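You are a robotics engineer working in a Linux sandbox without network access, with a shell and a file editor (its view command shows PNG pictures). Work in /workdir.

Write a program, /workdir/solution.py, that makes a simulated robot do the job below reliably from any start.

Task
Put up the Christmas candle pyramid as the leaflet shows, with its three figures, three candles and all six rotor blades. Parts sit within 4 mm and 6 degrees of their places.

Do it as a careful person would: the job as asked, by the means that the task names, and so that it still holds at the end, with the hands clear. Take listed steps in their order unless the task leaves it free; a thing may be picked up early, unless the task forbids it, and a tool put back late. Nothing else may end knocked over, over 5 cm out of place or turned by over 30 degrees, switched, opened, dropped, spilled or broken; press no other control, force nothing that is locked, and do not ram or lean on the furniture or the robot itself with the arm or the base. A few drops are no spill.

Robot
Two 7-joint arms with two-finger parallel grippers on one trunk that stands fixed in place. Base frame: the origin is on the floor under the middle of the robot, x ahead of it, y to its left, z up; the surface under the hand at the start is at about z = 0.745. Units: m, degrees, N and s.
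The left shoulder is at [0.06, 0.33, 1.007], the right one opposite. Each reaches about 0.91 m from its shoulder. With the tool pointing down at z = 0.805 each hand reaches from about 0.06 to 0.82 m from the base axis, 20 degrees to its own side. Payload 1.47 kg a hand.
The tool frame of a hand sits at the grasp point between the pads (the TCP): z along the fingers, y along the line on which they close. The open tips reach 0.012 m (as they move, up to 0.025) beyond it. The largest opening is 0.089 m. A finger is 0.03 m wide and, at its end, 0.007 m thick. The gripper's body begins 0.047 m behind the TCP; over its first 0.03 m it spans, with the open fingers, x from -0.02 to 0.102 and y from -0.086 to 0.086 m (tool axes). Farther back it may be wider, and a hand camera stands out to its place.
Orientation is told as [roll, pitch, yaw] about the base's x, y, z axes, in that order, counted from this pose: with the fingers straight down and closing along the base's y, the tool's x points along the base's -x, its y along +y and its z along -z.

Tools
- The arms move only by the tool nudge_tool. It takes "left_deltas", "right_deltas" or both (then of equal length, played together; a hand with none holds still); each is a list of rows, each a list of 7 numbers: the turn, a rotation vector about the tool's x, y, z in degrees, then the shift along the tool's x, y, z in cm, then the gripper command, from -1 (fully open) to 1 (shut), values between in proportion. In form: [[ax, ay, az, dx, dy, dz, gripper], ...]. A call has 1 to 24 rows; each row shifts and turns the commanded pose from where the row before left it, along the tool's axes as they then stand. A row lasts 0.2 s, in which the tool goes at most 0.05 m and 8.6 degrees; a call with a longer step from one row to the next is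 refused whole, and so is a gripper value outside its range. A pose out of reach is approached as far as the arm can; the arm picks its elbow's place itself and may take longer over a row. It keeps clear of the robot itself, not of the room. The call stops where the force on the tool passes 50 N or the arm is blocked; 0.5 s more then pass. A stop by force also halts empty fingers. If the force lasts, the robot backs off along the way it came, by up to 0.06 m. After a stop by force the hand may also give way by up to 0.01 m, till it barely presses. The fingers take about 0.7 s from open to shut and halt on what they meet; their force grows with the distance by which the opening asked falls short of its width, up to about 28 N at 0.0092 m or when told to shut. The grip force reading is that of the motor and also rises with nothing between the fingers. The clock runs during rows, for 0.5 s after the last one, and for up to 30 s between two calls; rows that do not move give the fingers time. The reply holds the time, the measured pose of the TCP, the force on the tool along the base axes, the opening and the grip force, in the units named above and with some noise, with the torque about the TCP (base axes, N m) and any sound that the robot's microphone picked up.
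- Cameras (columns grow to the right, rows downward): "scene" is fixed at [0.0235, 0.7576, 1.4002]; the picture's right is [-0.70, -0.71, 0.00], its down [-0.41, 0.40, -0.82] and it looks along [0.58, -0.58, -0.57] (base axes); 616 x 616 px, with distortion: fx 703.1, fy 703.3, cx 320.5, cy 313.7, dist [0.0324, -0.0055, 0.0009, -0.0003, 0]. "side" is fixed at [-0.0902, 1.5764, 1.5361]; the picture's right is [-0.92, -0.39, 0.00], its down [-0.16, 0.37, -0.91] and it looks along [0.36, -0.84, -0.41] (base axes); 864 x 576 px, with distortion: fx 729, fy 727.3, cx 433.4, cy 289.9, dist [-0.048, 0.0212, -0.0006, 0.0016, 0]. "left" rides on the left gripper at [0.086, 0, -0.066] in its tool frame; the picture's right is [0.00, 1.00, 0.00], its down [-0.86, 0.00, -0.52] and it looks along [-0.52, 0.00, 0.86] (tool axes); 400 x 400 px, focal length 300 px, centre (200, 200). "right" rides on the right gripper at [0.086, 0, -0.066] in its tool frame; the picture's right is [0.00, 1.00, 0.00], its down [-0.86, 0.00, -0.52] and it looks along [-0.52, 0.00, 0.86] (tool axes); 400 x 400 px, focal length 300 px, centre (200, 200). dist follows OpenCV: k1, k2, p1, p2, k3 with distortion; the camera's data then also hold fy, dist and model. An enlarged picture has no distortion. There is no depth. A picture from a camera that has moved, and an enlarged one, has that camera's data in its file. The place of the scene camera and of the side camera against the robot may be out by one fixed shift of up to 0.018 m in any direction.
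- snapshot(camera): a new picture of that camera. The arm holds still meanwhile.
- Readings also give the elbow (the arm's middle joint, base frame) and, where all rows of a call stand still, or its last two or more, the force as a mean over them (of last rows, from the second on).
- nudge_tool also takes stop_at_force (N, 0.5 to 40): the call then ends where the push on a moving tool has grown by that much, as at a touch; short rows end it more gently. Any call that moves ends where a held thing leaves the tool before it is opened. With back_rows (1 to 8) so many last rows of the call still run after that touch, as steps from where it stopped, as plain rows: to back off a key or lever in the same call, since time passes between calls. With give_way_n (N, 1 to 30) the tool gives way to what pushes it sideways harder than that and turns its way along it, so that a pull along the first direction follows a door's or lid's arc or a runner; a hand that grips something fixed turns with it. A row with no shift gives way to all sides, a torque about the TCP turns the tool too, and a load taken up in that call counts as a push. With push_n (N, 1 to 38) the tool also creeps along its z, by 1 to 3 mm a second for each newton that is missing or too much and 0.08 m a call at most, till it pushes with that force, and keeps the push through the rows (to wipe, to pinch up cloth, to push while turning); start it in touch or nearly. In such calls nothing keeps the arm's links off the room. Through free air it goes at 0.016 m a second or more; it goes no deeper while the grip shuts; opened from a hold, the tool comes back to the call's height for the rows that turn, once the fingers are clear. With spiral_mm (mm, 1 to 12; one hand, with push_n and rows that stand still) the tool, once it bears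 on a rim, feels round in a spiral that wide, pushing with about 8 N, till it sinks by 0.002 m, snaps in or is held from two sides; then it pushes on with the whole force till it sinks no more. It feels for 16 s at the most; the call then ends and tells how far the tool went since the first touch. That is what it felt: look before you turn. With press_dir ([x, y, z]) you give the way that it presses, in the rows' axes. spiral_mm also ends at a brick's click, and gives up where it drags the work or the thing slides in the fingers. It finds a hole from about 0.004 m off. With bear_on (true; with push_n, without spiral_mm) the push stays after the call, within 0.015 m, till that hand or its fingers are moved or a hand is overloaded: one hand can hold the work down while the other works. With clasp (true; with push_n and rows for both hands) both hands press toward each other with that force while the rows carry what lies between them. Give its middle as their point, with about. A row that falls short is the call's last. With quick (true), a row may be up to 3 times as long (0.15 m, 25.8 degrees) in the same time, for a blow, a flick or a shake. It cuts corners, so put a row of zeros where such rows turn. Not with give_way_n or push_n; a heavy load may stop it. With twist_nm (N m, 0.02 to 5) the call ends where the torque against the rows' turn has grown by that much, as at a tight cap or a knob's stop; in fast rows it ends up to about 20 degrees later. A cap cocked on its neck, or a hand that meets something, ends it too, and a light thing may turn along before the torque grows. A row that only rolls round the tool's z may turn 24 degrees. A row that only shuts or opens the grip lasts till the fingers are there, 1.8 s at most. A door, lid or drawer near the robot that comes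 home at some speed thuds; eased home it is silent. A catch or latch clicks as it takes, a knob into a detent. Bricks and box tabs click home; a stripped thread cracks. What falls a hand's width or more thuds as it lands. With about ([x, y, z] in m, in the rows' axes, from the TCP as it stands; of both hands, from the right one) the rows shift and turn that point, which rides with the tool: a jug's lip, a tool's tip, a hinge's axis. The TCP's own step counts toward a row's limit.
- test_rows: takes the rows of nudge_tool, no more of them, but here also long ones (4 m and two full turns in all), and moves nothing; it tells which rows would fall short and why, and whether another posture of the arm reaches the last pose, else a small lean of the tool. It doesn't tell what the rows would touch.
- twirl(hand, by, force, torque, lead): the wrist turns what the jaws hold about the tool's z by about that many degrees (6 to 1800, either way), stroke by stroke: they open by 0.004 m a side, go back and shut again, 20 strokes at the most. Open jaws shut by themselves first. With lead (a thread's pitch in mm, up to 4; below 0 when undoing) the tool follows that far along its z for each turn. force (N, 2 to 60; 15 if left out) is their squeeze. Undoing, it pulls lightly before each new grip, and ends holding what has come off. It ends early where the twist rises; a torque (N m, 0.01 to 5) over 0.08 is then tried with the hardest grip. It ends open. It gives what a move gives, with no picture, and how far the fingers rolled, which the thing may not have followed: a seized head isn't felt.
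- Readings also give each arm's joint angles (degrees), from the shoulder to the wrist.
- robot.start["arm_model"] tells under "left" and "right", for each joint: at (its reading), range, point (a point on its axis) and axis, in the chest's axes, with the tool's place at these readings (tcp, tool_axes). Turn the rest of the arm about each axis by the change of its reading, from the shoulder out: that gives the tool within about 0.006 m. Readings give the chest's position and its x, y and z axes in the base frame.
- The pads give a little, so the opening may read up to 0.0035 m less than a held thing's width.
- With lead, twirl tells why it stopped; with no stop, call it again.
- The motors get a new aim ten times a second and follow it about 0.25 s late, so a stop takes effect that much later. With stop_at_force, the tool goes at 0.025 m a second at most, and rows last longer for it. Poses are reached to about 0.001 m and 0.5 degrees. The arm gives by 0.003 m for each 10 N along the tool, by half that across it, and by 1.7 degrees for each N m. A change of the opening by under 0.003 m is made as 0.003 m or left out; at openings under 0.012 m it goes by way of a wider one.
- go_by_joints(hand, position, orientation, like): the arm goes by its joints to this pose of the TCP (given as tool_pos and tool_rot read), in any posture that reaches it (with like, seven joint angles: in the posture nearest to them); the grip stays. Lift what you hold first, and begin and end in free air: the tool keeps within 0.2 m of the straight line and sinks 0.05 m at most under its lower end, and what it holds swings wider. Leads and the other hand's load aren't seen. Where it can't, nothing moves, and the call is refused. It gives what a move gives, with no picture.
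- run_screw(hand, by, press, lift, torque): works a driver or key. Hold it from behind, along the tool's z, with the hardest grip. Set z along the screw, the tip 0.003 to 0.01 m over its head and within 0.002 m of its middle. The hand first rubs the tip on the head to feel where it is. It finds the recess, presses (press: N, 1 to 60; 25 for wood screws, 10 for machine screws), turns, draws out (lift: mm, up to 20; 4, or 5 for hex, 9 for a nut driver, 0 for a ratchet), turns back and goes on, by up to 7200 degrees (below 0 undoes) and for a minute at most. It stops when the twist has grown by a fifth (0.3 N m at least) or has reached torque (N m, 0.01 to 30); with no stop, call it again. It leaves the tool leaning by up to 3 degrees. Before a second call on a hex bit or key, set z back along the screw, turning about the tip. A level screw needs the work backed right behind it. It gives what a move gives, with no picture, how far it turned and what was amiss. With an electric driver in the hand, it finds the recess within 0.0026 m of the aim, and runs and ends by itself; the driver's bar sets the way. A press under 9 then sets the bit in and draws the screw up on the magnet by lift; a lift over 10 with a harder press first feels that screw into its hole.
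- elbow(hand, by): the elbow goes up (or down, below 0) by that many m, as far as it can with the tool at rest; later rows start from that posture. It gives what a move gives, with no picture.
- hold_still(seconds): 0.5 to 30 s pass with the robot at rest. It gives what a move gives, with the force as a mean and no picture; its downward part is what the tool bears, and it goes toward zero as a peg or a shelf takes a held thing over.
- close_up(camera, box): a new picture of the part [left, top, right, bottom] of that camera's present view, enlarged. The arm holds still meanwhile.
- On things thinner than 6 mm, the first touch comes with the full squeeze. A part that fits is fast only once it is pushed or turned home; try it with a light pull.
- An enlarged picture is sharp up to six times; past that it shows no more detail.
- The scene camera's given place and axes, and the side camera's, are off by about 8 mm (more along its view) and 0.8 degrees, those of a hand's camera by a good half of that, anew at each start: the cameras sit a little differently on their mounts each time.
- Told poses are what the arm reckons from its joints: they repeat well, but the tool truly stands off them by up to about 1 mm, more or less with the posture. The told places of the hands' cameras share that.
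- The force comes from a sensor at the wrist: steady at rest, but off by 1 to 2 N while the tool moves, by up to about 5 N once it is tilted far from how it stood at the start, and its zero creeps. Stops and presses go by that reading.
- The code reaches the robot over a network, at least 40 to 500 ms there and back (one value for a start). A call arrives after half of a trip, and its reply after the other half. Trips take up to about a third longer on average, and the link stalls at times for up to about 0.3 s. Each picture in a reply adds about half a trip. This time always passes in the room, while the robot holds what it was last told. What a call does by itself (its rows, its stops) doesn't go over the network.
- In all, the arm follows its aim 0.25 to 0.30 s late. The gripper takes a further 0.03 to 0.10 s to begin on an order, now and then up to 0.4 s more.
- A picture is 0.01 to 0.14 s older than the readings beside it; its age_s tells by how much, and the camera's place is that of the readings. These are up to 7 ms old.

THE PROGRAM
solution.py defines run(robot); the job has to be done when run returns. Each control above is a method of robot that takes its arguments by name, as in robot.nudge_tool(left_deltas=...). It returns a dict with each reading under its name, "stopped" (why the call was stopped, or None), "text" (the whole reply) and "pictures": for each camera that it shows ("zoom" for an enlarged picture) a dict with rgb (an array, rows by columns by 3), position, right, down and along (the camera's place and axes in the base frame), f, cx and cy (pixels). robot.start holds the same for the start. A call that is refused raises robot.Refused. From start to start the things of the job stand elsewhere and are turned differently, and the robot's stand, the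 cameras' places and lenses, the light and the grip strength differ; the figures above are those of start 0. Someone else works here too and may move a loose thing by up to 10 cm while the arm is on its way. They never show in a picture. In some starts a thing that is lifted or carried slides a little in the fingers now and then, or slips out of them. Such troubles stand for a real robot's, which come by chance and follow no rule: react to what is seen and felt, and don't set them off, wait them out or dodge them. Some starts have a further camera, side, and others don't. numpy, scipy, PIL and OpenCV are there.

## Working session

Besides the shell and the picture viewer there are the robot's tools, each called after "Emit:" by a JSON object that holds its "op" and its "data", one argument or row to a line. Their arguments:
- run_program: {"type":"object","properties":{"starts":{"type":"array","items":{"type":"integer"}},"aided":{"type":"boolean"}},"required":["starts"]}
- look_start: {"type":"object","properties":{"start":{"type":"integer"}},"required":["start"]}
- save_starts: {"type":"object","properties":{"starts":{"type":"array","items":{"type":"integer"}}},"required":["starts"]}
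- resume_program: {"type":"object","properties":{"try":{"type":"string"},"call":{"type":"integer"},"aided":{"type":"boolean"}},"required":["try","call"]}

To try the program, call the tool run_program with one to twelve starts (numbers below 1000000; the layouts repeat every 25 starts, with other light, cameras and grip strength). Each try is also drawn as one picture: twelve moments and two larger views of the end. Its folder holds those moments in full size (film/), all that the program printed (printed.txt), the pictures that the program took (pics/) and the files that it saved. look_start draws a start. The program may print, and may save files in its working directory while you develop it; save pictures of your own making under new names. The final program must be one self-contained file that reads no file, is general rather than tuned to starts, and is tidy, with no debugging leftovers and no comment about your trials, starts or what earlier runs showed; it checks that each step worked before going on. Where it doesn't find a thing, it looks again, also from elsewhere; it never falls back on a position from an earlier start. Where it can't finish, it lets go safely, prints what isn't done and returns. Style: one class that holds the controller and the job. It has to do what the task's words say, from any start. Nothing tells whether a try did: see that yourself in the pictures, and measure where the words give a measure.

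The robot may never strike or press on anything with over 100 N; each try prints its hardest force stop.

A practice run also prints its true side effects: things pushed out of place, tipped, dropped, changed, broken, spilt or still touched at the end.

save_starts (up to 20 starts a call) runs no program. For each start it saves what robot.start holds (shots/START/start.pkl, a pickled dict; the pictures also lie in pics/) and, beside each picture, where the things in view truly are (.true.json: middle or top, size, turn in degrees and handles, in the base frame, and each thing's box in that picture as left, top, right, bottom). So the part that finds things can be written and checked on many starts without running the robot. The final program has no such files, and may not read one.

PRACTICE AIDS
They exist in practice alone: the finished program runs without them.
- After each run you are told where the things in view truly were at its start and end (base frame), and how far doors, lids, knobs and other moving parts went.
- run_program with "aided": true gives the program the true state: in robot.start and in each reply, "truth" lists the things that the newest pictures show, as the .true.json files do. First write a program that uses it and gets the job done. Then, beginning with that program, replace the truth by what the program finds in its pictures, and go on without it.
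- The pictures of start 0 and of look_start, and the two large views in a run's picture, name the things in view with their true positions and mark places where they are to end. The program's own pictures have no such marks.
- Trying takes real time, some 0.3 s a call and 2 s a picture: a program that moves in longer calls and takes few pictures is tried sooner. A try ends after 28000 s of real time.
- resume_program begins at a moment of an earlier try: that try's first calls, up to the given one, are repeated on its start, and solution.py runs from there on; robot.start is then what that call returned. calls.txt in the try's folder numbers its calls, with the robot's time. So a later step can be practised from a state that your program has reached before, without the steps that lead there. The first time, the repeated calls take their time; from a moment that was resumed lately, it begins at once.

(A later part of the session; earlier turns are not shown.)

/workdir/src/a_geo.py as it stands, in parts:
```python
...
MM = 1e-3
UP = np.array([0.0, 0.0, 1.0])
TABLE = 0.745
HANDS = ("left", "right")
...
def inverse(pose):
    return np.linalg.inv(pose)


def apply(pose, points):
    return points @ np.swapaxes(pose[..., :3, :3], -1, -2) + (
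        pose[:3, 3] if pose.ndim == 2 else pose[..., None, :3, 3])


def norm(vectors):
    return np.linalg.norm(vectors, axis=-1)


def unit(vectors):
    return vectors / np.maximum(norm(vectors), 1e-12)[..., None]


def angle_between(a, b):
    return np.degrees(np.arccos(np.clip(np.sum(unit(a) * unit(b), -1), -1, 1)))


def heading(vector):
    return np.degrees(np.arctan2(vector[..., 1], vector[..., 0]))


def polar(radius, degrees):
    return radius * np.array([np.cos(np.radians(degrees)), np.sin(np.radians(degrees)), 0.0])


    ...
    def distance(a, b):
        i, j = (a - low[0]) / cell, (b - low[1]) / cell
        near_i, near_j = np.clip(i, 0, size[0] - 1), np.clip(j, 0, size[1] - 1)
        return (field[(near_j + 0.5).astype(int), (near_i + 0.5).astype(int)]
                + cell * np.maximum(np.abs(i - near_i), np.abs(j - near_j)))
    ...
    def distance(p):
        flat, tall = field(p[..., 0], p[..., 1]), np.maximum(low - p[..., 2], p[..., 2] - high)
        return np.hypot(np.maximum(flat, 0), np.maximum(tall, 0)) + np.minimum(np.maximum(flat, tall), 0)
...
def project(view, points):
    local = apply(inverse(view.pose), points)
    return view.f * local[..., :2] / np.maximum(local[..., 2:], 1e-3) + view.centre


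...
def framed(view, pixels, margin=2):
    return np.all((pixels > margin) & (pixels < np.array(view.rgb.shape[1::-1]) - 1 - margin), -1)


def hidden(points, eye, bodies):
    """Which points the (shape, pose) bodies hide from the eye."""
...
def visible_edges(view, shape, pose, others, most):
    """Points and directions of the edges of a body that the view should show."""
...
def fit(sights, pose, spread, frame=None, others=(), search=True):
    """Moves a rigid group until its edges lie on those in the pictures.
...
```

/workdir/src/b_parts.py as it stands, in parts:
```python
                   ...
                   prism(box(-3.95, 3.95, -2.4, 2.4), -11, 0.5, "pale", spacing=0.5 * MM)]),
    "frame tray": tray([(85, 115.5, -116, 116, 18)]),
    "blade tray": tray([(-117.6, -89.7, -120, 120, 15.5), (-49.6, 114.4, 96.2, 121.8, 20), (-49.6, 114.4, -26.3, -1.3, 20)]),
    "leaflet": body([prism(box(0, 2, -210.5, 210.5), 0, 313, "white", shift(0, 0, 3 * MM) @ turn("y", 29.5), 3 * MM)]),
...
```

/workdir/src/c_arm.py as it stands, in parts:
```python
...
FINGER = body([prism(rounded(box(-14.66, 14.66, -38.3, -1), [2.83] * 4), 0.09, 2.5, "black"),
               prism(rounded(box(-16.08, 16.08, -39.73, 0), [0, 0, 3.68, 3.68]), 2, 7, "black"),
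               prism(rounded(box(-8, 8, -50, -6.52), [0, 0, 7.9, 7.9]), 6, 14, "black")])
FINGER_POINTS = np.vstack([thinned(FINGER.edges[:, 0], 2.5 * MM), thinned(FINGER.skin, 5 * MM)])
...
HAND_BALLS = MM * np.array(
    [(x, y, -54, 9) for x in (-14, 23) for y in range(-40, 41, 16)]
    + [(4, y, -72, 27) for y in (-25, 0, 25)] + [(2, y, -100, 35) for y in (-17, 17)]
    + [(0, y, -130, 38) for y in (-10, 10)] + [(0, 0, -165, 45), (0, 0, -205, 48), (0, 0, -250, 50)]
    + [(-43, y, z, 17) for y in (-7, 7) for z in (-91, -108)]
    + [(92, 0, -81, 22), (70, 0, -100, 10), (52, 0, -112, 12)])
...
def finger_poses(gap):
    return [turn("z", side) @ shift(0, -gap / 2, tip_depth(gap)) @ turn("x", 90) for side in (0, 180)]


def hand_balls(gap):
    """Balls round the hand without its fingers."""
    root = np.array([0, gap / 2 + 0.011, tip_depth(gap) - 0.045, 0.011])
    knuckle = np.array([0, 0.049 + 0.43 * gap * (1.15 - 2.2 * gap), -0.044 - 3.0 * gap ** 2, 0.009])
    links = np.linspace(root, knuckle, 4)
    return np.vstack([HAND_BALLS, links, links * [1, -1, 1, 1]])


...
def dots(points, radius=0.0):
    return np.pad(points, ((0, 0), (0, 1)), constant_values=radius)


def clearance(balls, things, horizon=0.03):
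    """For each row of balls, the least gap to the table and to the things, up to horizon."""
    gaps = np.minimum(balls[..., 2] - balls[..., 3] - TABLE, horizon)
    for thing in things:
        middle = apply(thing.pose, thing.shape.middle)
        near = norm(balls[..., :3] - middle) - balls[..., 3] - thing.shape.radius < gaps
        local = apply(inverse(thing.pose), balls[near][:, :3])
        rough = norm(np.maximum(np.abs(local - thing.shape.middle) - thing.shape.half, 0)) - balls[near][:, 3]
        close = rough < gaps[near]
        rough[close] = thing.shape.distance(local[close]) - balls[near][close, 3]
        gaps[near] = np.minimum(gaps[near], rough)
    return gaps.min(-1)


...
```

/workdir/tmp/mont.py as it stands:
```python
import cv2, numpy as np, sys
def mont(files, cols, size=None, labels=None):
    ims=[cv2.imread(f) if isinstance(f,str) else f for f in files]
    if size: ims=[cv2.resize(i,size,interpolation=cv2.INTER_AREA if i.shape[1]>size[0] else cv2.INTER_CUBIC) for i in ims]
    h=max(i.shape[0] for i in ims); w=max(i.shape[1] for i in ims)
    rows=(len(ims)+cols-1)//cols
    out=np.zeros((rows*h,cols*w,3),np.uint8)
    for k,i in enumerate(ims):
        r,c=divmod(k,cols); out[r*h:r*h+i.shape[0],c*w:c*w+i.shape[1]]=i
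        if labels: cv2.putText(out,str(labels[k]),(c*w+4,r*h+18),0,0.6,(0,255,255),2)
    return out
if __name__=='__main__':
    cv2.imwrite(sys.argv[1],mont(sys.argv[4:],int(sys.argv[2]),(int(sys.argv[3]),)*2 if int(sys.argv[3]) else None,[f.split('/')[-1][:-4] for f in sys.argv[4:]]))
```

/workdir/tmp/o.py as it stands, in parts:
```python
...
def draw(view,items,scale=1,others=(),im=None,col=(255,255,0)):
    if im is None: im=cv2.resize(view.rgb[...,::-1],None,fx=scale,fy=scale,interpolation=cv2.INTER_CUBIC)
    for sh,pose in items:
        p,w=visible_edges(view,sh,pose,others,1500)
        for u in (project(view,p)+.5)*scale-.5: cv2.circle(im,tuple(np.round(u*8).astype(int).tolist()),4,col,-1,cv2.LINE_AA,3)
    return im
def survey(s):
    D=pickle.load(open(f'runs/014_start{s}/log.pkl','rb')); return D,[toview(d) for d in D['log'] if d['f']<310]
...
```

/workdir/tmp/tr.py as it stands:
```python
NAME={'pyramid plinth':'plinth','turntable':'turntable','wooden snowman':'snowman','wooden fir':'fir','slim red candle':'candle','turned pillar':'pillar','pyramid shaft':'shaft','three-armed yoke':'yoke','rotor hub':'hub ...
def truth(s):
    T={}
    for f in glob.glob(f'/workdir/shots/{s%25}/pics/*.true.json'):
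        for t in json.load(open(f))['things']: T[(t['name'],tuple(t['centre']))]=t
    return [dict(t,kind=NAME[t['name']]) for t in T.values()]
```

View /workdir/tmp/a.png

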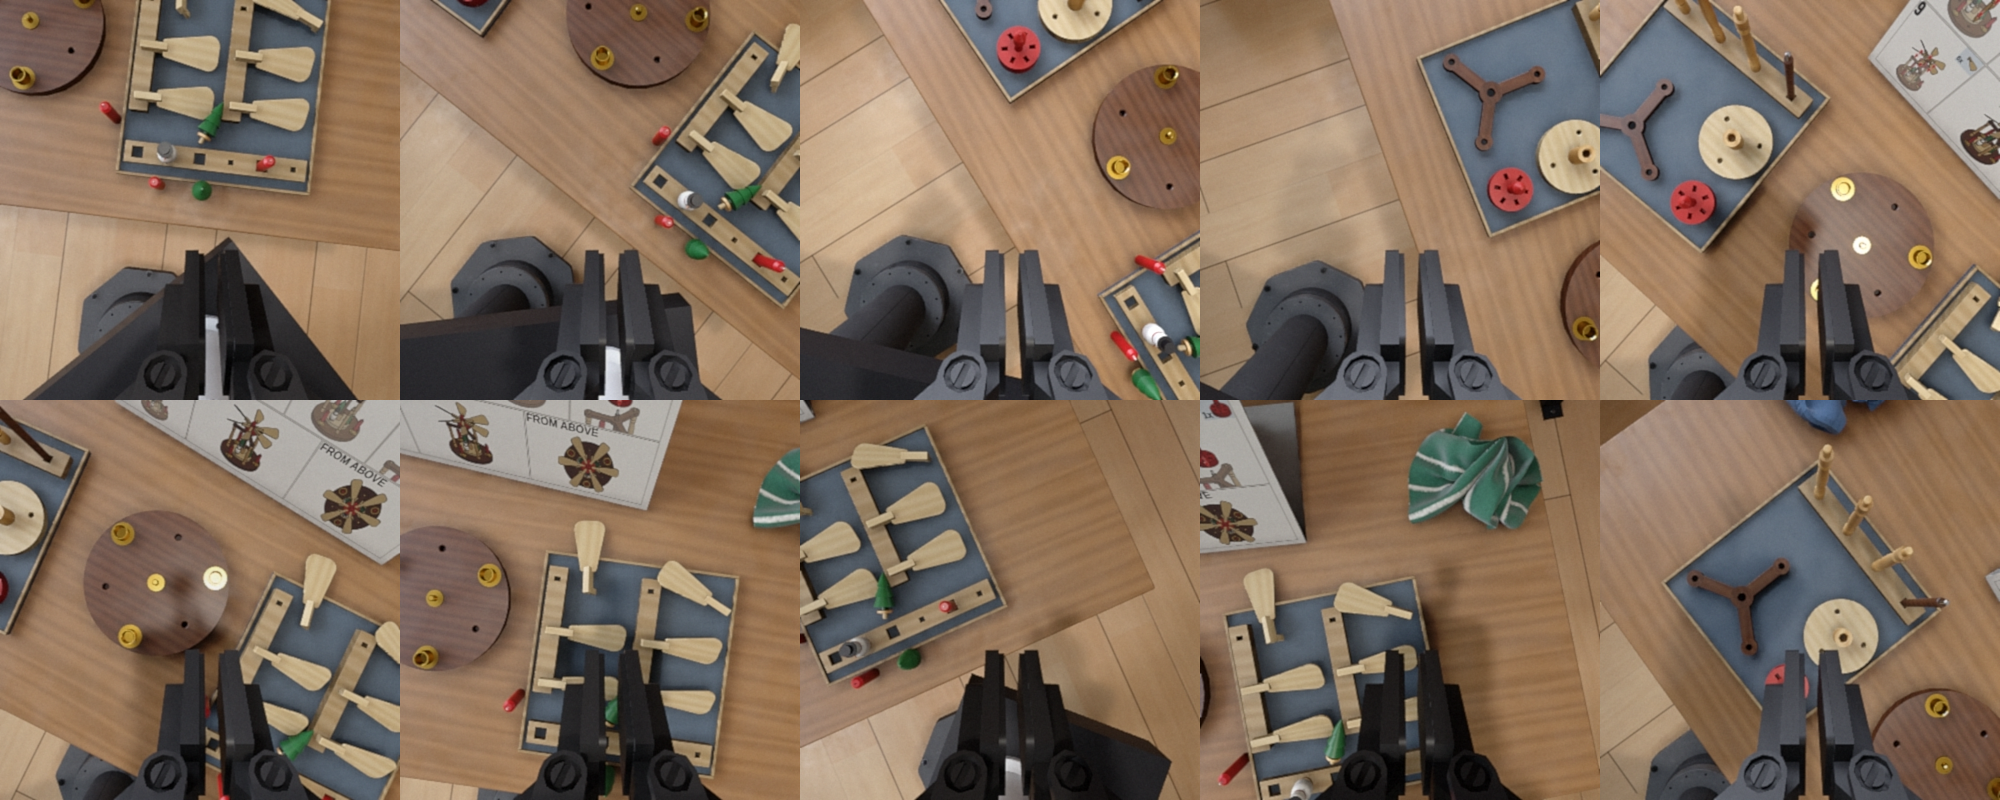

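```bash
cd /workdir; cat > src/d_find.py <<'E'


# ---------------------------------------------------------------- finding things

# Ranges of (redness, yellowness, brightness) against the table's wood, in logarithmic units.
COLOURS = {
    "pale": [(-0.25, -0.055), (-0.12, 0.35), (-0.7, 9)], "dark": [(0.04, 0.25), (-0.25, 0.08), (-9, 0.1)],
    "red": [(0.2, 9), (-9, 0.15), (-9, 9)], "green": [(-9, -0.3), (-0.02, 9), (-9, 9)],
    "blue": [(-0.2, 0.0), (-0.55, -0.25), (-9, 0.1)], "white": [(-0.1, 0.03), (-0.3, -0.12), (-0.3, 9)],
    "black": [(-0.12, 0.03), (-0.35, -0.12), (-9, 0.1)], "brass": [(-9, 0.1), (0.25, 9), (-9, 9)],
    "steel": [(-0.2, 0.1), (-0.4, 0.1), (-9, 9)]}
SIGHT_LINES = np.array([polar(np.sqrt(1 - z * z), 137.508 * i) + z * UP
                        for i, z in enumerate(np.linspace(-0.99, 0.99, 120))])
EDGE_PROBES, COLOUR_PROBES = 160, 64
FIXTURES = ("plinth", "frame tray", "blade tray", "leaflet")


def make_view(rgb, pose, f, centre, tool, gap):
    return Record(rgb=rgb, tone=cv2.GaussianBlur(np.log(rgb.astype(np.float32) + 25), (0, 0), 0.7), pose=pose, f=f,
                  centre=centre, tool=tool, gap=gap, hand=[(FINGER, tool @ side) for side in finger_poses(gap)], maps=None)


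def tints(view):
    red, green, blue = np.moveaxis(view.tone, -1, 0)
    return np.dstack([red - green - 0.65 * (green - blue), green - blue, (red + green + blue) / 3])


def table_tint(views):
    """The colour of the table's wood as a camera renders it."""
    values = np.vstack([tints(view)[::3, ::3].reshape(-1, 3) for view in views])
    return np.median(values[(np.abs(values[:, 0] - 0.07) < 0.1) & (np.abs(values[:, 1] - 0.27) < 0.17)], 0)


def study(view, wood):
    """Gives a view its maps: colours, edges by direction (coarse to fine), and what the hand leaves free."""
    tint = tints(view) - wood
    colours = [np.exp(-0.5 * np.sum(((tint - np.clip(tint, *np.transpose(ranges))) / [0.025, 0.05, 0.15]) ** 2, -1))
               for ranges in COLOURS.values()]
    right, down = (cv2.Sobel(view.tone, cv2.CV_32F, *order) / 4 for order in ((1, 0), (0, 1)))
    slopes = [norm(right * np.sin(angle) - down * np.cos(angle)) for angle in np.arange(8) * np.pi / 8]
    peak = cv2.dilate(np.max(slopes, 0), np.ones((3, 3), np.uint8)) + 1e-6
    edges = []
    for across, lengthwise in zip(slopes, np.roll(slopes, 4, 0)):
        strength = np.maximum(across - 1.5 * lengthwise, 0) ** 2
        edges.append((strength / (strength + 0.06 ** 2) * (across / peak) ** 3).astype(np.float32))
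    levels = []
    for width in (4, 2, 1):
        wide = [cv2.GaussianBlur(cv2.dilate(e, np.ones((2 * width - 1,) * 2, np.uint8)), (0, 0), 0.6 * width)
                for e in edges]
        levels.append([e - 0.6 * cv2.GaussianBlur(e, (0, 0), 3 + 3 * width) for e in wide])
    free = np.ones(view.rgb.shape[:2], np.uint8)
    knuckles = hand_balls(view.gap)[len(HAND_BALLS):].reshape(2, -1, 4)
    for (_, pose), balls in zip(view.hand, knuckles[::-1]):
        rims = (balls[:, None, :3] + 1.4 * balls[:, None, 3:] * SIGHT_LINES).reshape(-1, 3)
        for points in (apply(pose, FINGER_POINTS), apply(view.tool, rims)):
            cv2.fillConvexPoly(free, cv2.convexHull(project(view, points).astype(np.int32)), 0)
    free = cv2.erode(free, np.ones((7, 7), np.uint8), borderValue=0)
    view.maps = Record(colours=np.float32(colours), edges=np.float32(levels), free=free)


def probes(shape, lines):
    """Points on the outline (in pairs, for their direction) and on the faces that show along each sight line."""
    if not hasattr(shape, "probes"):
        shape.probes = np.full((len(SIGHT_LINES), 2 * EDGE_PROBES + COLOUR_PROBES, 3), np.nan, np.float32)
        shape.labels = np.zeros((len(SIGHT_LINES), COLOUR_PROBES), int)
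    luck, alone = np.random.default_rng(0), [(shape, np.eye(4))]
    for line in np.unique(lines[np.isnan(shape.probes[lines, 0, 0])]):
        way = SIGHT_LINES[line]
        eye, edges = shape.middle + 0.6 * way, shape.edges
        weight = norm(np.cross(edges[:, 1], way)) * ((edges[:, 2] @ way) * (edges[:, 3] @ way) <= 0)
        edges = edges[luck.choice(len(edges), 3 * EDGE_PROBES, p=weight / weight.sum())]
        edges = np.resize(edges[~hidden(edges[:, 0], eye, alone)], (EDGE_PROBES, 4, 3))
        faces = luck.choice(len(shape.skin), 6 * COLOUR_PROBES)
        squarely = np.array([shape.distance(shape.skin[faces] + 1.5 * MM * way)]).ravel() / (1.5 * MM)
        faces = faces[luck.random(len(faces)) < squarely + 0.02]
        faces = np.resize(faces[~hidden(shape.skin[faces], eye, alone)], COLOUR_PROBES)
        shape.probes[line] = np.vstack([edges[:, 0], edges[:, 0] + MM * edges[:, 1], shape.skin[faces]])
        shape.labels[line] = [list(COLOURS).index(colour) for colour in shape.colours[faces]]
    return shape.probes, shape.labels


def likeness(shape, poses, views, level, share=1.0):
    """How well the views show the shape at each of the poses, by its outline and its colours."""
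    outline, faces = int(EDGE_PROBES * share), int(COLOUR_PROBES * share)
    used = np.r_[:outline, EDGE_PROBES:EDGE_PROBES + outline, 2 * EDGE_PROBES:2 * EDGE_PROBES + faces]
    sums, middles = np.zeros((4, len(poses))), apply(poses, shape.middle[None])[:, 0]
    for view in views:
        margin = -view.f * shape.radius / norm(middles - view.pose[:3, 3])[:, None]
        shown = np.flatnonzero(framed(view, project(view, middles), margin))
        for batch in np.array_split(shown, len(shown) // 4000 + 1):
            local = (inverse(view.pose) @ poses[batch]).astype(np.float32)
            sight = np.sum(local[:, :3, :3] * (view.pose[:3, :3].T @ (view.pose[:3, 3] - middles[batch]).T).T[..., None], 1)
            lines = np.argmax(sight @ SIGHT_LINES.T, 1)
            points, labels = probes(shape, lines)
            points = apply(local, points[:, used][lines])
            x, y = (np.float32(view.f) * points[..., i] / points[..., 2] + np.float32(view.centre[i]) for i in (0, 1))
            way = np.arctan2(*(z[:, outline:2 * outline] - z[:, :outline] for z in (y, x)))
            way = (way * np.float32(8 / np.pi) + 8.5).astype(np.int32) & 7
            height, width = view.maps.free.shape
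            x, y = x[:, outline:], y[:, outline:]
            spot = np.clip(y + 0.5, 0, height - 1).astype(np.int32) * width + np.clip(x + 0.5, 0, width - 1).astype(np.int32)
            free = view.maps.free.take(spot)
            edge = view.maps.edges[level].take(way * (height * width) + spot[:, :outline])
            colour = view.maps.colours.take(labels[lines, :faces] * (height * width) + spot[:, outline:])
            sums[:, batch] += [np.mean(edge * free[:, :outline], 1), np.mean(free[:, :outline], 1),
                               np.mean(colour * free[:, outline:], 1), np.mean(free[:, outline:], 1)]
    edge, colour = sums[0] / (sums[1] + 0.4), sums[2] / (sums[3] + 0.4)
    return (edge + 0.06) * (colour + 0.25)


def resting_turns(kind, count, luck):
    """Random ways in which a thing of that kind may stand or lie."""
    roll, pitch, lies = np.zeros(count), np.zeros(count), luck.random(count) < 0.6
    if kind == "blade":
        roll[lies] = luck.choice([-32, -32, -32, 148, 58, -122], lies.sum()) + luck.normal(0, 12, lies.sum())
        pitch[lies] = luck.uniform(-8, 14, lies.sum())
    elif kind in ("fir", "snowman"):
        pitch[lies] = luck.uniform(60, 115, lies.sum())
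    elif kind in ("candle", "pillar", "shaft"):
        pitch[lies] = luck.normal(90, 4, lies.sum())
    poses = np.tile(np.eye(4), (count, 1, 1))
    poses[:, :3, :3] = Rotation.from_euler("xyz", np.c_[roll, pitch, luck.uniform(0, 360, count)], degrees=True).as_matrix()
    return poses


def lowest(shape, poses):
    """How far above the table the shape's lowest point is at each pose."""
    if not hasattr(shape, "hull"):
        shape.hull = shape.skin[np.unique(np.argmax(shape.skin @ np.vstack([SIGHT_LINES, -UP]).T, 0))]
    return (poses[..., 2, :3] @ shape.hull.T).min(-1) + poses[..., 2, 3] - TABLE


def first_poses(kind, views, count, luck):
    """Resting poses that put a point of the thing on a pixel of its colour, near an edge."""
    shape, poses = SHAPES[kind], resting_turns(kind, count, luck)
    names, counts = np.unique(shape.colours, return_counts=True)
    colour = names[np.argmax(counts)]
    weights = np.array([view.maps.colours[list(COLOURS).index(colour)] ** 2 * view.maps.free
                        * np.clip(view.maps.edges[0].max(0), 0.01, 0.3) for view in views], float) + 1e-9
    index, y, x = np.unravel_index(luck.choice(weights.size, count, p=weights.ravel() / weights.sum()), weights.shape)
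    poses[:, 2, 3] = luck.uniform(0, 0 if kind in FIXTURES else 12 * MM, count) - lowest(shape, poses)
    points = apply(poses, luck.choice(shape.skin[shape.colours == colour], (count, 1)))[:, 0]
    for i, view in enumerate(views):
        mine, eye = index == i, view.pose[:3, 3]
        rays = np.c_[(np.c_[x[mine], y[mine]] - view.centre) / view.f, np.ones(mine.sum())] @ view.pose[:3, :3].T
        poses[mine, :3, 3] += eye + rays * (points[mine, 2:] - eye[2]) / np.minimum(rays[:, 2:], -0.05) - points[mine]
    return poses


def candidates(kind, views, centre, reach, count):
    """The likeliest poses of things of one kind within reach of a centre, bred from random guesses."""
    shape, luck = SHAPES[kind], np.random.default_rng(0)
    poses = first_poses(kind, views, count, luck)
    tilts = 0.0 if kind in FIXTURES else 1.0
    for scatter, level, kept, brood in ((8, 0, 400, 16), (5, 0, 200, 24), (3.5, 0, 120, 30), (2.5, 1, 80, 40),
                                        (1.8, 1, 50, 50), (1.2, 1, 40, 60), (0.8, 2, 30, 60), (0, 2, 30, 0)):
        middles = apply(poses, shape.middle[None])[:, 0]
        lift = lowest(shape, poses)
        near = np.flatnonzero((norm((middles - centre)[:, :2]) < reach) & (lift > -4 * MM) & (lift < 30 * MM))
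        poses, middles = poses[near], middles[near]
        scores = likeness(shape, poses, views, level, (0.25, 0.5, 1.0)[level])
        order = np.argsort(-scores)[:40 * kept]
        niches = np.c_[middles[order, :2] / (8 * MM + 0.1 * shape.radius), 1.6 * poses[order, :3, 2]]
        if kind == "blade" or kind in FIXTURES:
            niches = np.c_[niches, 1.6 * poses[order, :2, 0]]
        best = order[np.sort(np.unique(np.round(niches), axis=0, return_index=True)[1])[:kept]]
        if not brood or not len(best):
            return list(zip(scores[best], poses[best]))
        parents, pivots = np.repeat(poses[best], brood, 0), np.repeat(middles[best], brood, 0)
        steps = luck.normal(0, scatter * MM, (len(parents), 6)) * luck.uniform(0.3, 1.2, (len(parents), 1))
        steps *= [1, 1, 0.2 + 0.6 * tilts, tilts, tilts, 1]
        turns = Rotation.from_rotvec(steps[:, 3:] * 1.5 / shape.radius).as_matrix()
        parents[:, :3, :3] = turns @ parents[:, :3, :3]
        parents[:, :3, 3] = (turns @ (parents[:, :3, 3] - pivots)[..., None])[..., 0] + pivots + steps[:, :3]
        poses = np.vstack([poses[best], parents])
E
cat > tmp/d1.py <<'E'
exec(open('tmp/o.py').read()); exec(open('tmp/tr.py').read())
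def prep(s):
    D,V=survey(s); hands=[d['hand'] for d in D['log'] if d['f']<310]
    for h in HANDS:
        mine=[v for v,k in zip(V,hands) if k==h]
        if mine:
            w=table_tint(mine)
            for v in mine: study(v,w)
    return D,V
if __name__=='__main__':
    s=int(sys.argv[1]); t0=time.time(); D,V=prep(s); print(time.time()-t0); T=truth(s)
    centre=np.array([t['centre'] for t in T if t['kind']=='plinth'][0])
    for kind in sys.argv[2:] or SHAPES:
        t0=time.time(); C=candidates(kind,V,centre,0.65,40000); sh=SHAPES[kind]
        print(kind,round(time.time()-t0,1),[(np.round(np.array(t['centre'])*1e3).tolist(),t['tilt']) for t in T if t['kind']==kind])
        seen=[]
        for sc,P in C:
            m=apply(P,sh.middle)
            if any(norm(m-q)<0.02 for q in seen): continue
            seen.append(m); print('    ',round(sc,3),(m*1e3).round(),round(angle_between(P[:3,2],UP)),round(heading(P[:3,0])))
            if len(seen)>(7 if kind=='blade' else 3): break
E
python3 tmp/d1.py 25
```

```text
3.159606695175171
plinth 4.8 [([703.0, 133.0, 760.0], 0)]
     0.325 [704. 132. 762.] 0 30
     0.136 [770.  94. 762.] 0 -150
     0.134 [704. 209. 760.] 0 -30
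     0.128 [638.  93. 760.] 0 90
turntable 4.0 [([616.0, 346.0, 768.0], 0)]
     0.402 [618. 345. 767.] 1 -59
     0.146 [622. 331. 782.] 30 -43
fir 2.9 [([408.0, -131.0, 756.0], 94), ([444.0, -197.0, 757.0], 111)]
     0.229 [770. 171. 771.] 18 -71
     0.18 [ 408. -130.  755.] 99 -50
     0.152 [636. 171. 771.] 18 105
snowman 3.2 [([438.0, -6.0, 756.0], 94)]
     0.25 [438.  -5. 757.] 91 89
     0.195 [825. 302. 780.] 21 -150
candle 4.2 [([624.0, 14.0, 772.0], 0), ([528.0, -30.0, 778.0], 0), ([682.0, -113.0, 778.0], 0)]
     0.327 [ 683. -113.  781.] 1 -53
     0.321 [528. -30. 781.] 1 101
     0.3 [625.  14. 776.] 0 -4
     0.244 [524. 337. 758.] 91 162
pillar 2.9 [([707.0, 509.0, 815.0], 0), ([708.0, 449.0, 815.0], 0), ([708.0, 389.0, 815.0], 0)]
     0.242 [709. 388. 815.] 1 -166
     0.237 [708. 509. 816.] 1 9
     0.22 [709. 448. 812.] 1 -61
     0.185 [702. 409. 759.] 89 175
shaft 3.6 [([709.0, 329.0, 812.0], 0)]
     0.257 [469. 481. 752.] 94 -173
     0.251 [554. 282. 755.] 91 94
     0.248 [674. 283. 752.] 92 -75
     0.248 [602. 282. 753.] 93 104
yoke 4.0 [([562.0, 465.0, 755.0], 0)]
     0.35 [538. 451. 753.] 0 -119
     0.331 [538. 479. 756.] 3 121
     0.278 [564. 466. 756.] 9 1
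     0.125 [690. 125. 756.] 1 -149
hub 4.9 [([521.0, 337.0, 774.0], 0)]
     0.423 [522. 336. 775.] 2 150
blade 3.7 [([734.0, -44.0, 755.0], 29), ([755.0, -207.0, 755.0], 34)]
     0.413 [ 755. -206.  759.] 32 -9
     0.408 [735. -44. 756.] 29 35
     0.37 [ 632. -184.  765.] 2 -91
     0.364 [567. -64. 768.] 5 -90
     0.355 [632. -63. 768.] 8 -90
     0.354 [ 566. -184.  773.] 4 -91
frame tray 4.0 []
     0.305 [609. 418. 753.] 0 1
     0.193 [ 600. -125.  754.] 0 180
     0.185 [562. 417. 755.] 0 -179
     0.16 [540. 417. 754.] 0 1
blade tray 4.3 []
     0.265 [ 600. -125.  755.] 0 0
     0.202 [609. 418. 754.] 0 -179
     0.156 [ 561. -125.  757.] 0 0
     0.131 [ 640. -125.  754.] 0 0
leaflet 3.0 []
     0.261 [906. 164. 882.] 0 2
     0.198 [907. 118. 883.] 0 2
     0.189 [905. 199. 881.] 0 2
     0.181 [902. 257. 883.] 0 2
```

```bash
cd /workdir; python3 - <<'E'
s=open('src/d_find.py').read()
s=s.replace('"green": [(-9, -0.3), (-0.02, 9), (-9, 9)]','"green": [(-9, -0.35), (-0.04, 0.3), (-9, 9)]')
s=s.replace("squarely = np.array([shape.distance(shape.skin[faces] + 1.5 * MM * way)]).ravel() / (1.5 * MM)","squarely = shape.distance(shape.skin[faces] + 1.5 * MM * way) / (1.5 * MM)")
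s+='''

def overlap(shape, pose, things):
    """The share of a shape's surface that lies on or inside other things."""
    points = apply(pose, shape.skin[::len(shape.skin) // 300 + 1])
    return np.mean(clearance(dots(points)[:, None], things, 0.01, table=False) < 1.0 * MM)


def detect(kind, views, centre, reach, known, count=40000):
    """Things of one kind that the views show apart from the known ones, the clearest first."""
    shape, found, tried = SHAPES[kind], [], []
    others = [(thing.shape, thing.pose) for thing in known if thing.kind not in FIXTURES]
    for _, pose in candidates(kind, views, centre, reach, count):
        if len(tried) < 5 + 2 * KIT[kind] and overlap(shape, pose, known + tried) < 0.45:
            middle = apply(pose, shape.middle)
            shown = [view for view in views if framed(view, project(view, middle), -view.f * shape.radius / 0.4)]
            tilts = 0.2 if kind in FIXTURES else 4
            pose, support = fit([(view, shape, np.eye(4)) for view in shown], pose, (2, 2, 3, tilts, tilts, 3), others=others)
            tried.append(Record(kind=kind, shape=shape, pose=pose, support=support, placed=False,
                                score=likeness(shape, pose[None], views, 2)[0]))
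    for thing in sorted(tried, key=lambda thing: -thing.score):
        if overlap(shape, thing.pose, known + found) < 0.45:
            found.append(thing)
    return found
'''
s=s.replace('FIXTURES = ("plinth", "frame tray", "blade tray", "leaflet")','''FIXTURES = ("plinth", "frame tray", "blade tray", "leaflet")
KIT = dict.fromkeys(FIXTURES, 1) | {"turntable": 1, "hub": 1, "yoke": 1, "blade": 6, "candle": 3, "fir": 2, "snowman": 1,
                                    "pillar": 3, "shaft": 1}''')
open('src/d_find.py','w').write(s)
s=open('src/c_arm.py').read()
s=s.replace('def clearance(balls, things, horizon=0.03):','def clearance(balls, things, horizon=0.03, table=True):')
s=s.replace('gaps = np.minimum(balls[..., 2] - balls[..., 3] - TABLE, horizon)','gaps = np.minimum(balls[..., 2] - balls[..., 3] - (TABLE if table else -np.inf), horizon)')
open('src/c_arm.py','w').write(s)
E
cat > tmp/d2.py <<'E'
__name__='x'; exec(open('tmp/d1.py').read())
for s in map(int,sys.argv[1:]):
    t0=time.time(); D,V=prep(s); T=truth(s); known=[]
    centre=np.array([t['centre'] for t in T if t['kind']=='plinth'][0]); out=[]
    for kind,n in KIT.items():
        F=detect(kind,V,centre,0.65,known); known+=F[:n]; line=''
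        tr=[t for t in T if t['kind']==kind]
        for i,f in enumerate(F[:n+1]):
            m=apply(f.pose,f.shape.middle*[0,0,1] if kind=='yoke' else f.shape.middle); e=min([norm(m-t['centre']) for t in tr]+[9])*1e3
            line+=(' ||' if i==n else '')+f" {f.score*100:.0f}/{f.support*100:.0f}"+(f"e{e:.0f}" if 4<e<999 and i<n and kind!='blade' else '')+('' if i<n else f"t{angle_between(f.pose[:3,2],UP):.0f}")
        out.append(kind[:7]+line)
    print(s,round(time.time()-t0),'; '.join(out),flush=True)
    pickle.dump([(k.kind,k.pose) for k in known],open(f'tmp/known{s}.pkl','wb'))
    ims=[draw(v,[(k.shape,k.pose) for k in known]) for v in V]; cv2.imwrite(f'tmp/det{s}.png',mont(ims,5))
E
export OMP_NUM_THREADS=1 OPENBLAS_NUM_THREADS=1; python3 tmp/d2.py 25 26 27 30 31 33 > tmp/o1.txt 2>&1 & python3 tmp/d2.py 36 38 40 43 46 48 > tmp/o2.txt 2>&1; wait; cat tmp/o1.txt tmp/o2.txt
```

```text
25 74 plinth 32/81; frame t 34/91 || 20/71t0; blade t 27/80; leaflet 35/98; turntab 44/85 || 17/29t21; hub 41/75; yoke 38/76e16 || 21/46t22; blade 42/79 39/83 39/71 38/75 36/74 35/73; candle 34/72e4 32/73e5 29/73e4; fir 16/46e12 14/36e4 || 10/34t17; snowman 23/57 || 13/31t23; pillar 25/66 24/65 23/64 || 16/25t10; shaft 25/56e83 || 25/57t92
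26 64 plinth 31/78; frame t 37/86 || 24/72t0; blade t 32/83 || 17/58t0; leaflet 31/92 || 22/54t0; turntab 36/77 || 21/43t18; hub 38/73; yoke 33/73e17 || 12/22t21; blade 43/84 40/82 40/78 38/77 36/74; candle 39/80 29/73 22/59e4 || 17/37t88; fir 33/64 24/56; snowman 33/71 || 16/41t16; pillar 27/65 23/36e57 21/59 || 19/57t0; shaft 23/76 || 22/58t89
27 58 plinth 32/80; frame t 36/90 || 22/77t0; blade t 30/84; leaflet 23/59 || 21/61t0; turntab 43/86; hub 38/67; yoke 34/76e17 || 16/42t12; blade 43/83 40/84 39/75 38/76 37/72 37/74; candle 28/63 26/55e5 23/66; fir 25/53 18/47 || 18/43t7; snowman 26/67 || 16/39t23; pillar 25/60 25/63 23/59 || 17/40t93; shaft 24/52e77 || 23/71t1
30 50 plinth 34/81; frame t 28/87 || 24/73t0; blade t 31/79; leaflet 31/94 || 19/44t0; turntab 39/84 || 14/27t26; hub 37/74; yoke 32/74e16 || 12/27t5; blade 42/74 41/81 39/74 38/77 38/76 33/73; candle 29/71 27/65e4 27/64 || 20/45t70; fir 30/47 24/56; snowman 26/67 || 21/41t18; pillar 26/64 25/68 18/33e51 || 17/54t1; shaft 22/52e402 || 21/54t90
31 50 plinth 32/76; frame t 36/90 || 26/73t0; blade t 32/78 || 13/49t0; leaflet 36/98 || 25/35t0; turntab 40/76; hub 39/69; yoke 36/64e16 || 16/33t12; blade 45/82 45/85 44/76 41/76 41/77 40/74; candle 32/69 21/66; fir 34/63 32/68; snowman 33/69; pillar 24/55 22/51 22/39e69 || 21/49t1; shaft 22/45e165 || 22/42t92
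33 50 plinth 33/84; frame t 35/87 || 23/74t0; blade t 32/86 || 15/49t0; leaflet 37/96 || 21/64t0; turntab 38/83 || 18/34t18; hub 36/70; yoke 11/19e416 || 11/18t11; blade 46/84 42/78 42/77 41/80 37/71; candle 31/78 24/67 20/32e346 || 18/62t1; fir 33/59 26/62; snowman 27/67 || 16/30t47; pillar 25/62 24/61 18/55 || 17/35t98; shaft 26/68 || 21/54t91
36 70 plinth 33/82 || 15/34t0; frame t 32/90 || 25/75t0; blade t 32/82 || 12/38t0; leaflet 28/95 || 21/60t0; turntab 44/84 || 14/27t26; hub 38/72; yoke 34/73e16 || 11/17t13; blade 45/84 43/81 42/73 42/81 41/78 39/86; candle 34/78 32/76 30/70 || 22/39t66; fir 32/63; snowman 35/74; pillar 27/65 23/68 19/39e465 || 18/36t86; shaft 26/55e169 || 25/69t0
38 59 plinth 33/78; frame t 32/90 || 23/75t0; blade t 32/81 || 12/50t0; leaflet 29/98 || 15/65t0; turntab 42/83; hub 41/73; yoke 39/73e14 || 13/25t6; blade 46/83 44/79 43/74 43/70 43/77 42/74 || 32/53t17; candle 35/70 33/70 32/71; fir 28/53 20/52e212 || 20/49t63; snowman 30/66 || 17/45t17; pillar 26/64 23/59 20/58 || 20/40t101; shaft 28/68e247 || 28/58t91
40 61 plinth 37/85 || 12/30t0; frame t 34/92 || 26/75t0; blade t 32/84 || 15/40t0; leaflet 35/97 || 17/59t0; turntab 45/85; hub 41/75; yoke 35/71e15 || 19/38t21; blade 50/91 48/84 48/86 46/80 45/82 40/70; candle 26/63 26/54 25/76 || 19/37t129; fir 30/53 28/42e14 || 27/52t19; snowman 34/54 || 18/40t32; pillar 25/62 23/64 23/36e51 || 21/56t1; shaft 24/59e180 || 22/69t0
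43 47 plinth 32/79; frame t 27/89 || 26/76t0; blade t 34/87; leaflet 16/52 || 15/25t0; turntab 41/85 || 16/28t22; hub 35/76; yoke 33/73e16 || 14/36t21; blade 47/83 45/84 44/77 43/78 42/81; candle 32/71 29/61 29/62 || 20/35t73; fir 34/58 30/46; snowman 30/71 || 17/44t19; pillar 22/69 22/62 21/38e622 || 20/39t78; shaft 25/62e269 || 23/54t89
46 48 plinth 34/80; frame t 34/91 || 21/67t0; blade t 24/79; leaflet 29/99 || 19/34t0; turntab 40/79 || 18/30t16; hub 35/69; yoke 35/72e16; blade 41/88 39/81 39/85 38/77 37/76 37/78; candle 33/74 32/75 24/67e4 || 19/37t70; fir 28/66 25/65; snowman 32/75 || 17/41t25; pillar 24/60 22/42e60 22/55 || 19/55t1; shaft 25/55e181 || 23/75t1
48 38 plinth 36/78; frame t 30/91 || 23/72t0; blade t 33/83 || 14/36t0; leaflet 33/98 || 20/73t0; turntab 42/84 || 17/30t40; hub 37/72; yoke 36/73e15 || 22/52t21; blade 48/82 47/76 47/77 46/79 46/78 45/83; candle 33/64 32/70 25/66e6 || 22/45t72; fir 35/65 23/56; snowman 33/65 || 21/44t24; pillar 23/58 21/34e602 21/65 || 20/32t90; shaft 27/56e189 || 26/58t91
```

```bash
cd /workdir; python3 - <<'E'
s=open('src/d_find.py').read()
a=s.index('def probes('); b=s.index('def resting_turns')
s=s[:a]+'''def explain(view, thing):
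    """Takes the edges and the face of a known thing out of the search for others."""
    points, ways = visible_edges(view, thing.shape, thing.pose, (), 3000)
    if not len(points):
        return
    pixels = project(view, points)
    bins = heading(project(view, points + MM * ways) - pixels) / 22.5
    height, width = view.maps.free.shape
    for direction in range(8):
        x, y = np.round(pixels[np.abs((bins - direction + 4) % 8 - 4) < 1.4]).astype(int).T
        away = np.ones((height, width), np.uint8)
        away[y, x] = 0
        away = cv2.distanceTransform(away, cv2.DIST_L2, 3) - (3 if "tray" in thing.kind else 0)
        for level, reach in zip(view.maps.edges, (5, 3.5, 2.5)):
            level[direction][away < reach] = 0
    pixels = project(view, apply(thing.pose, thing.shape.skin[thing.shape.colours != "blue"]))
    x, y = np.round(pixels[framed(view, pixels)]).astype(int).T
    face = np.zeros((height, width), np.uint8)
    face[y, x] = 1
    view.maps.novel[cv2.dilate(face, np.ones((7, 7), np.uint8)) > 0] = 0.03


def main_colour(shape):
    names, counts = np.unique(shape.colours, return_counts=True)
    return names[np.argmax(counts)]


def probes(shape, lines):
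    """Test points for each sight line: just outside the outline, on the faces, and on the edges (in pairs)."""
    if not hasattr(shape, "probes"):
        shape.probes = np.full((len(SIGHT_LINES), 4, PROBES, 3), np.nan, np.float32)
        shape.labels = np.full((len(SIGHT_LINES), 2, PROBES), list(COLOURS).index(main_colour(shape)))
    luck, alone = np.random.default_rng(0), [(shape, np.eye(4))]
    for line in np.unique(lines[np.isnan(shape.probes[lines, 0, 0, 0])]):
        way = SIGHT_LINES[line]
        eye, edges = shape.middle + 2 * way, shape.edges
        weight = norm(np.cross(edges[:, 1], way)) * ((edges[:, 2] @ way) * (edges[:, 3] @ way) <= 0)
        edges = edges[luck.choice(len(edges), 3 * PROBES, p=weight / weight.sum())]
        halo = edges[:, 0] + unit(np.cross(edges[:, 1], way)) * luck.choice([-5 * MM, 5 * MM], (len(edges), 1))
        halo = halo[~hidden(halo - 2 * shape.radius * unit(eye - halo), eye, alone)]
        edges = edges[~hidden(edges[:, 0], eye, alone)]
        faces = luck.choice(len(shape.skin), 6 * PROBES)
        faces = faces[luck.random(len(faces)) < shape.distance(shape.skin[faces] + 1.5 * MM * way) / (1.5 * MM) + 0.02]
        faces = np.resize(faces[~hidden(shape.skin[faces], eye, alone)], PROBES)
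        shape.probes[line] = [np.resize(points, (PROBES, 3))
                              for points in (halo, shape.skin[faces], edges[:, 0], edges[:, 0] + MM * edges[:, 1])]
        shape.labels[line, 1] = [list(COLOURS).index(colour) for colour in shape.colours[faces]]
    return shape.probes, shape.labels


def likeness(shape, poses, views, level):
    """How well the views show the shape at each of the poses, by its outline and its colours."""
    count = PROBES >> (2 - level)
    sums, seen = np.zeros((2, len(poses), 3))
    middles = apply(poses, shape.middle[None])[:, 0]
    for view in views:
        sights, (height, width) = view.pose[:3, 3] - middles, view.maps.free.shape
        shown = np.flatnonzero(framed(view, project(view, middles), -view.f * shape.radius / norm(sights)[:, None]))
        for batch in np.array_split(shown, len(shown) // 3000 + 1):
            lines = np.argmax(np.sum(poses[batch, :3, :3] * sights[batch, :, None], 1) @ SIGHT_LINES.T, 1)
            points, labels = probes(shape, lines)
            points = apply(np.float32(inverse(view.pose) @ poses[batch]), points[lines, :, :count].reshape(-1, 4 * count, 3))
            x, y = (np.reshape(points[..., i] / points[..., 2] * float(view.f) + float(view.centre[i]), (-1, 4, count))
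                    for i in (0, 1))
            way = (np.arctan2(y[:, 3] - y[:, 2], x[:, 3] - x[:, 2]) * (8 / np.pi) + 8.5).astype(np.int32) & 7
            spot = (np.clip(y[:, :3] + 0.5, 0, height - 1).astype(np.int32) * width
                    + np.clip(x[:, :3] + 0.5, 0, width - 1).astype(np.int32))
            free = view.maps.free.take(spot)
            values = np.hstack([view.maps.colours.take(labels[lines, :, :count] * (height * width) + spot[:, :2]),
                                view.maps.edges[level].take(way[:, None] * (height * width) + spot[:, 2:])])
            sums[batch] += np.mean(values * free, 2)
            seen[batch] += np.mean(free, 2)
    halo, colour, edge = (sums / (seen + [0.01, 0.25, 0.25])).T
    return (edge + 0.06) * (colour + 0.25) * (1 - 0.7 * halo)


'''+s[b:]
s=s.replace("EDGE_PROBES, COLOUR_PROBES = 160, 64","PROBES = 128")
s=s.replace("free=free)","free=free, novel=np.float32(free))")
s=s.replace('''    names, counts = np.unique(shape.colours, return_counts=True)
    colour = names[np.argmax(counts)]
    weights = np.array([view.maps.colours[list(COLOURS).index(colour)] ** 2 * view.maps.free
''','''    colour = main_colour(shape)
    weights = np.array([view.maps.colours[list(COLOURS).index(colour)] ** 2 * view.maps.novel * view.maps.free
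''')
s=s.replace("likeness(shape, poses, views, level, (0.25, 0.5, 1.0)[level])","likeness(shape, poses, views, level)")
s=s.replace('''def candidates(kind, views, centre, reach, count):''','''def candidates(kind, views, centre, reach, count, luck):''')
s=s.replace("shape, luck = SHAPES[kind], np.random.default_rng(0)\n    poses = first","shape = SHAPES[kind]\n    poses = first")
s=s.replace("def detect(kind, views, centre, reach, known, count=40000):","def detect(kind, views, centre, reach, known, luck, count=30000):")
s=s.replace("in candidates(kind, views, centre, reach, count):","in candidates(kind, views, centre, reach, count, luck):")
open('src/d_find.py','w').write(s)
E
cat > tmp/d2.py <<'E'
__name__='x'; exec(open('tmp/d1.py').read())
luck=np.random.default_rng(0)
for s in map(int,sys.argv[1:]):
    t0=time.time(); D,V=prep(s); T=truth(s); known=[]
    centre=np.array([t['centre'] for t in T if t['kind']=='plinth'][0]); out=[]
    for kind,n in KIT.items():
        line=''; tr=[t for t in T if t['kind']==kind]; have=0
        for rnd in range(3):
            F=detect(kind,V,centre,0.65,known,luck)
            for i,f in enumerate(F):
                m=apply(f.pose,[0,0,.004] @ np.eye(3) if kind=='yoke' else f.shape.middle); e=min([norm(m-t['centre']) for t in tr]+[9])*1e3
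                ok=have<n and (f.score>0.2 and f.score>0.75*F[0].score or rnd==2)
                line+=('' if ok else ' |')+f" {f.score*100:.0f}/{f.support*100:.0f}"+(f"e{e:.0f}" if 5<e<999 and kind!='blade' else '')+('' if ok else f"t{angle_between(f.pose[:3,2],UP):.0f}|")
                if not ok: break
                known.append(f); have+=1
                for v in V: explain(v,f)
            if have==n: break
            line+=' R'
        out.append(kind[:5]+line)
    print(s,round(time.time()-t0),'; '.join(out[3:]),flush=True)
    pickle.dump([(k.kind,k.pose) for k in known],open(f'tmp/known{s}.pkl','wb'))
    ims=[draw(v,[(k.shape,k.pose) for k in known]) for v in V]; cv2.imwrite(f'tmp/det{s}.png',mont(ims,5))
E
export OMP_NUM_THREADS=1 OPENBLAS_NUM_THREADS=1; python3 tmp/d2.py 25 26 27 30 31 33 > tmp/o1.txt 2>&1 & python3 tmp/d2.py 36 38 40 43 46 48 > tmp/o2.txt 2>&1; wait; cat tmp/o1.txt tmp/o2.txt
```

```text
25 68 leafl 37/98 | 26/64t0|; turnt 41/85 | 11/26e34t23|; hub 39/74; yoke 36/76e16 | 17/43e17t6|; blade 39/83 37/79 | 26/69t16| R 26/71 26/71 26/63 22/70 | 21/59t169|; candl 33/73 32/72 31/73 | 15/36e12t26|; fir | 18/51t98| R | 16/47e10t103| R 17/44e10 16/43e429 | 16/41e18t106|; snowm | 19/61t91| R | 19/62t86| R 18/58 | 13/39e16t145|; pilla | 17/65t0| R | 16/66t0| R 16/66 16/66 14/65 | 12/47e9t8|; shaft 23/62 | 16/51e325t105|
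26 49 leafl 27/94 | 16/74t0|; turnt 33/77 | 19/42e9t18|; hub 37/73; yoke 30/73e17 | 10/32e23t20|; blade 45/89 35/85 | 30/78t5| R 30/78 27/76 27/82 25/73; candl 40/82 | 29/71t1| R 29/72 | 19/63t2| R 17/62 | 12/51e338t89|; fir 27/57 24/64 | 17/45e309t59|; snowm 20/71 | 12/28e578t33|; pilla | 11/65t0| R | 11/65t0| R 12/65 10/26e452 10/31e326 | 9/35e283t9|; shaft 23/68e9 | 20/63e339t96|
27 54 leafl 36/95 | 21/56t0|; turnt 40/85 | 13/32e12t27|; hub 38/66; yoke 35/75e17 | 8/25e77t4|; blade 39/84 37/84 R 26/75 25/73 25/67 23/76; candl 30/64 | 22/56e5t3| R 22/56e5 | 16/64t2| R 16/62 | 12/69e539t89|; fir 27/54 | 20/48t96| R | 20/48t96| R 20/46 | 16/39e305t64|; snowm 21/67; pilla | 12/62t0| R | 12/64t0| R 14/39e733 13/59 11/63 | 10/33e270t98|; shaft | 20/72t1| R | 20/54e345t102| R 20/54e337 | 19/62t1|
30 46 leafl 30/94 | 17/50t0|; turnt 39/84 | 10/25e14t22|; hub 40/74; yoke 31/74e16 | 11/30e27t16|; blade 37/74 33/74 32/83 32/67 29/77 R 26/76 | 24/68t177|; candl 29/69 24/64 23/63 | 16/39e9t21|; fir 26/48 23/56 | 21/40e402t48|; snowm 26/68; pilla | 13/64t0| R | 12/65t0| R 12/65 11/29e609 9/44e759 | 9/33e516t87|; shaft 20/52e311 | 20/52e273t17|
31 55 leafl 40/98 | 24/71t0|; turnt 39/76; hub 37/69; yoke 34/64e16 | 9/25e76t6|; blade 41/85 40/82 33/72 | 31/80t4| R 32/80 30/74 28/74 | 27/76t4|; candl 32/69 27/66e7 | 22/59e9t19| R | 17/65t2| R 16/40e353 | 15/66e6t2|; fir 24/58e6 24/71; snowm | 14/24e446t14| R | 14/69t4| R 15/24e347 | 13/26e460t17|; pilla | 14/50t1| R | 13/49t1| R 12/39e478 12/50 12/55 | 10/31e450t91|; shaft | 19/66e11t2| R | 19/48e365t92| R 23/68e11 | 17/47e311t80|
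33 65 leafl 36/96 | 20/54t0|; turnt 35/83; hub 41/70; yoke | 11/29e25t30| R | 9/21e75t6| R 14/29e26 | 8/22e76t6|; blade 36/84 34/80 32/66 31/80 31/80 29/77 | 28/76t3|; candl 31/77 26/72e460 26/75e460 | 23/45e457t25|; fir 28/61 26/60 | 18/50e318t57|; snowm | 20/67t93| R | 19/68t94| R 19/67 | 13/31e322t4|; pilla | 13/62t0| R | 14/58t0| R 14/63 12/61 11/56 | 10/36e606t78|; shaft 22/69 | 21/62e363t93|
36 72 leafl 30/95 | 17/61t0|; turnt 42/85 | 12/29e11t19|; hub 38/72; yoke 32/72e16 | 8/29e77t6|; blade 38/76 31/86 R 32/83 30/75 29/81 27/82; candl 36/76 33/78 29/70 | 20/49e7t17|; fir 29/64 | 17/45e418t40| R | 16/49e420t41| R 17/47e423 | 16/36e422t7|; snowm | 18/74t1| R | 18/73t1| R 17/75 | 13/27e357t19|; pilla | 14/68t0| R | 13/69t0| R 13/66 11/65 10/41e674 | 10/38e257t10|; shaft 22/68 | 16/41e819t92|
38 53 leafl 35/98 | 23/72t0|; turnt 38/76; hub 38/74; yoke 35/73e14 | 8/25e76t6|; blade 41/77 | 31/83t4| R 33/81 29/80 28/74 27/70 27/74 | 20/52t163|; candl 30/69 30/71 26/70 | 14/39e8t17|; fir 26/54 | 20/53e209t13| R | 19/51e203t18| R 20/52e204 | 20/47e216t6|; snowm | 16/66t1| R | 16/67t1| R 16/67 | 14/16e472t20|; pilla | 17/59t1| R | 17/66t1| R 18/64 17/59 16/58 | 12/39e8t9|; shaft 25/67 | 12/43e630t15|
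40 53 leafl 36/97 | 17/60t0|; turnt 40/85 | 15/31e14t25|; hub 42/76; yoke 32/71e15 | 12/32e17t13|; blade 41/84 40/87 33/84 31/80 R 32/75 31/77 | 19/54t163|; candl 20/75 | 19/56t1| R 21/57 | 17/62t1| R 18/62 | 16/56e511t115|; fir 29/59 25/45e16 | 21/53t1|; snowm | 17/56t2| R | 15/54t1| R 16/55 | 13/32e501t28|; pilla | 13/63t0| R | 13/65t0| R 14/63 12/64 10/45e7 | 9/32e797t111|; shaft 23/68e7 | 18/56e314t83|
43 49 leafl 27/90 | 15/53t0|; turnt 39/86 | 18/39e8t16|; hub 33/75; yoke 31/73e16 | 8/28e22t19|; blade 42/82 40/74 35/84 32/80 32/81 31/67 | 30/80t2|; candl 36/71 32/61 32/61 | 23/47e356t7|; fir 29/58 | 20/46e6t22| R 21/46e7 | 18/58e359t10|; snowm 24/72 | 12/24e386t13|; pilla | 14/59t0| R | 15/70t0| R 16/70 13/30e605 12/62 | 12/36e621t103|; shaft | 15/60t1| R | 15/60t0| R 18/58 | 12/38e378t92|
46 51 leafl 31/99 | 16/58t0|; turnt 38/80 | 16/35e9t23|; hub 39/68; yoke 31/67e16 | 7/22e77t11|; blade 42/87 38/87 R 27/85 26/78 26/74 23/75; candl 32/75 27/74 | 23/68e503t113| R 31/66e496 | 22/66e505t114|; fir | 20/66t4| R | 19/66t4| R 21/65 15/55e6 | 15/41e361t4|; snowm | 15/75t2| R | 16/75t2| R 16/75 | 14/28e180t23|; pilla | 10/58t1| R | 13/61t0| R 12/60 11/57 11/57 | 9/33e869t98|; shaft 21/63e12 | 17/41e361t85|
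48 64 leafl 37/98 | 23/74t0|; turnt 39/84 | 15/34e13t27|; hub 35/73; yoke 32/74e15 | 9/27e24t21|; blade 42/76 37/83 R 32/83 31/78 31/78 29/73; candl 30/70 29/64 23/58e449 | 23/51e470t111|; fir 31/65 | 17/43e396t54| R | 18/47e401t46| R 18/56 | 18/42e397t55|; snowm | 12/25e380t31| R | 16/64t2| R 15/65 | 13/29e157t73|; pilla | 15/58t0| R | 14/57t0| R 14/58 13/52 13/50e686 | 13/66t1|; shaft 21/68 | 18/52e407t2|
```

```bash
cd /workdir; cat > tmp/d3.py <<'E'
__name__='x'; exec(open('tmp/d1.py').read())
rows=[]
for s,i in [(25,5),(25,7),(33,4),(33,8),(31,4),(46,8)]:
    D,V=prep(s); v=V[i]; c=dict(zip(COLOURS,v.maps.colours))
    A=np.dstack([c['blue'],c['pale'],c['dark']])*255
    B=np.dstack([c['white'],c['green']+c['white']*.5,c['red']]).clip(0,1)*255
    rows.append(np.vstack([v.rgb[:300,:,::-1],A[:300].astype(np.uint8),B[:300].astype(np.uint8)]))
cv2.imwrite('tmp/a.png',np.hstack(rows)[:,:2400])
E
python3 tmp/d3.py
```

```text
(no output)
```

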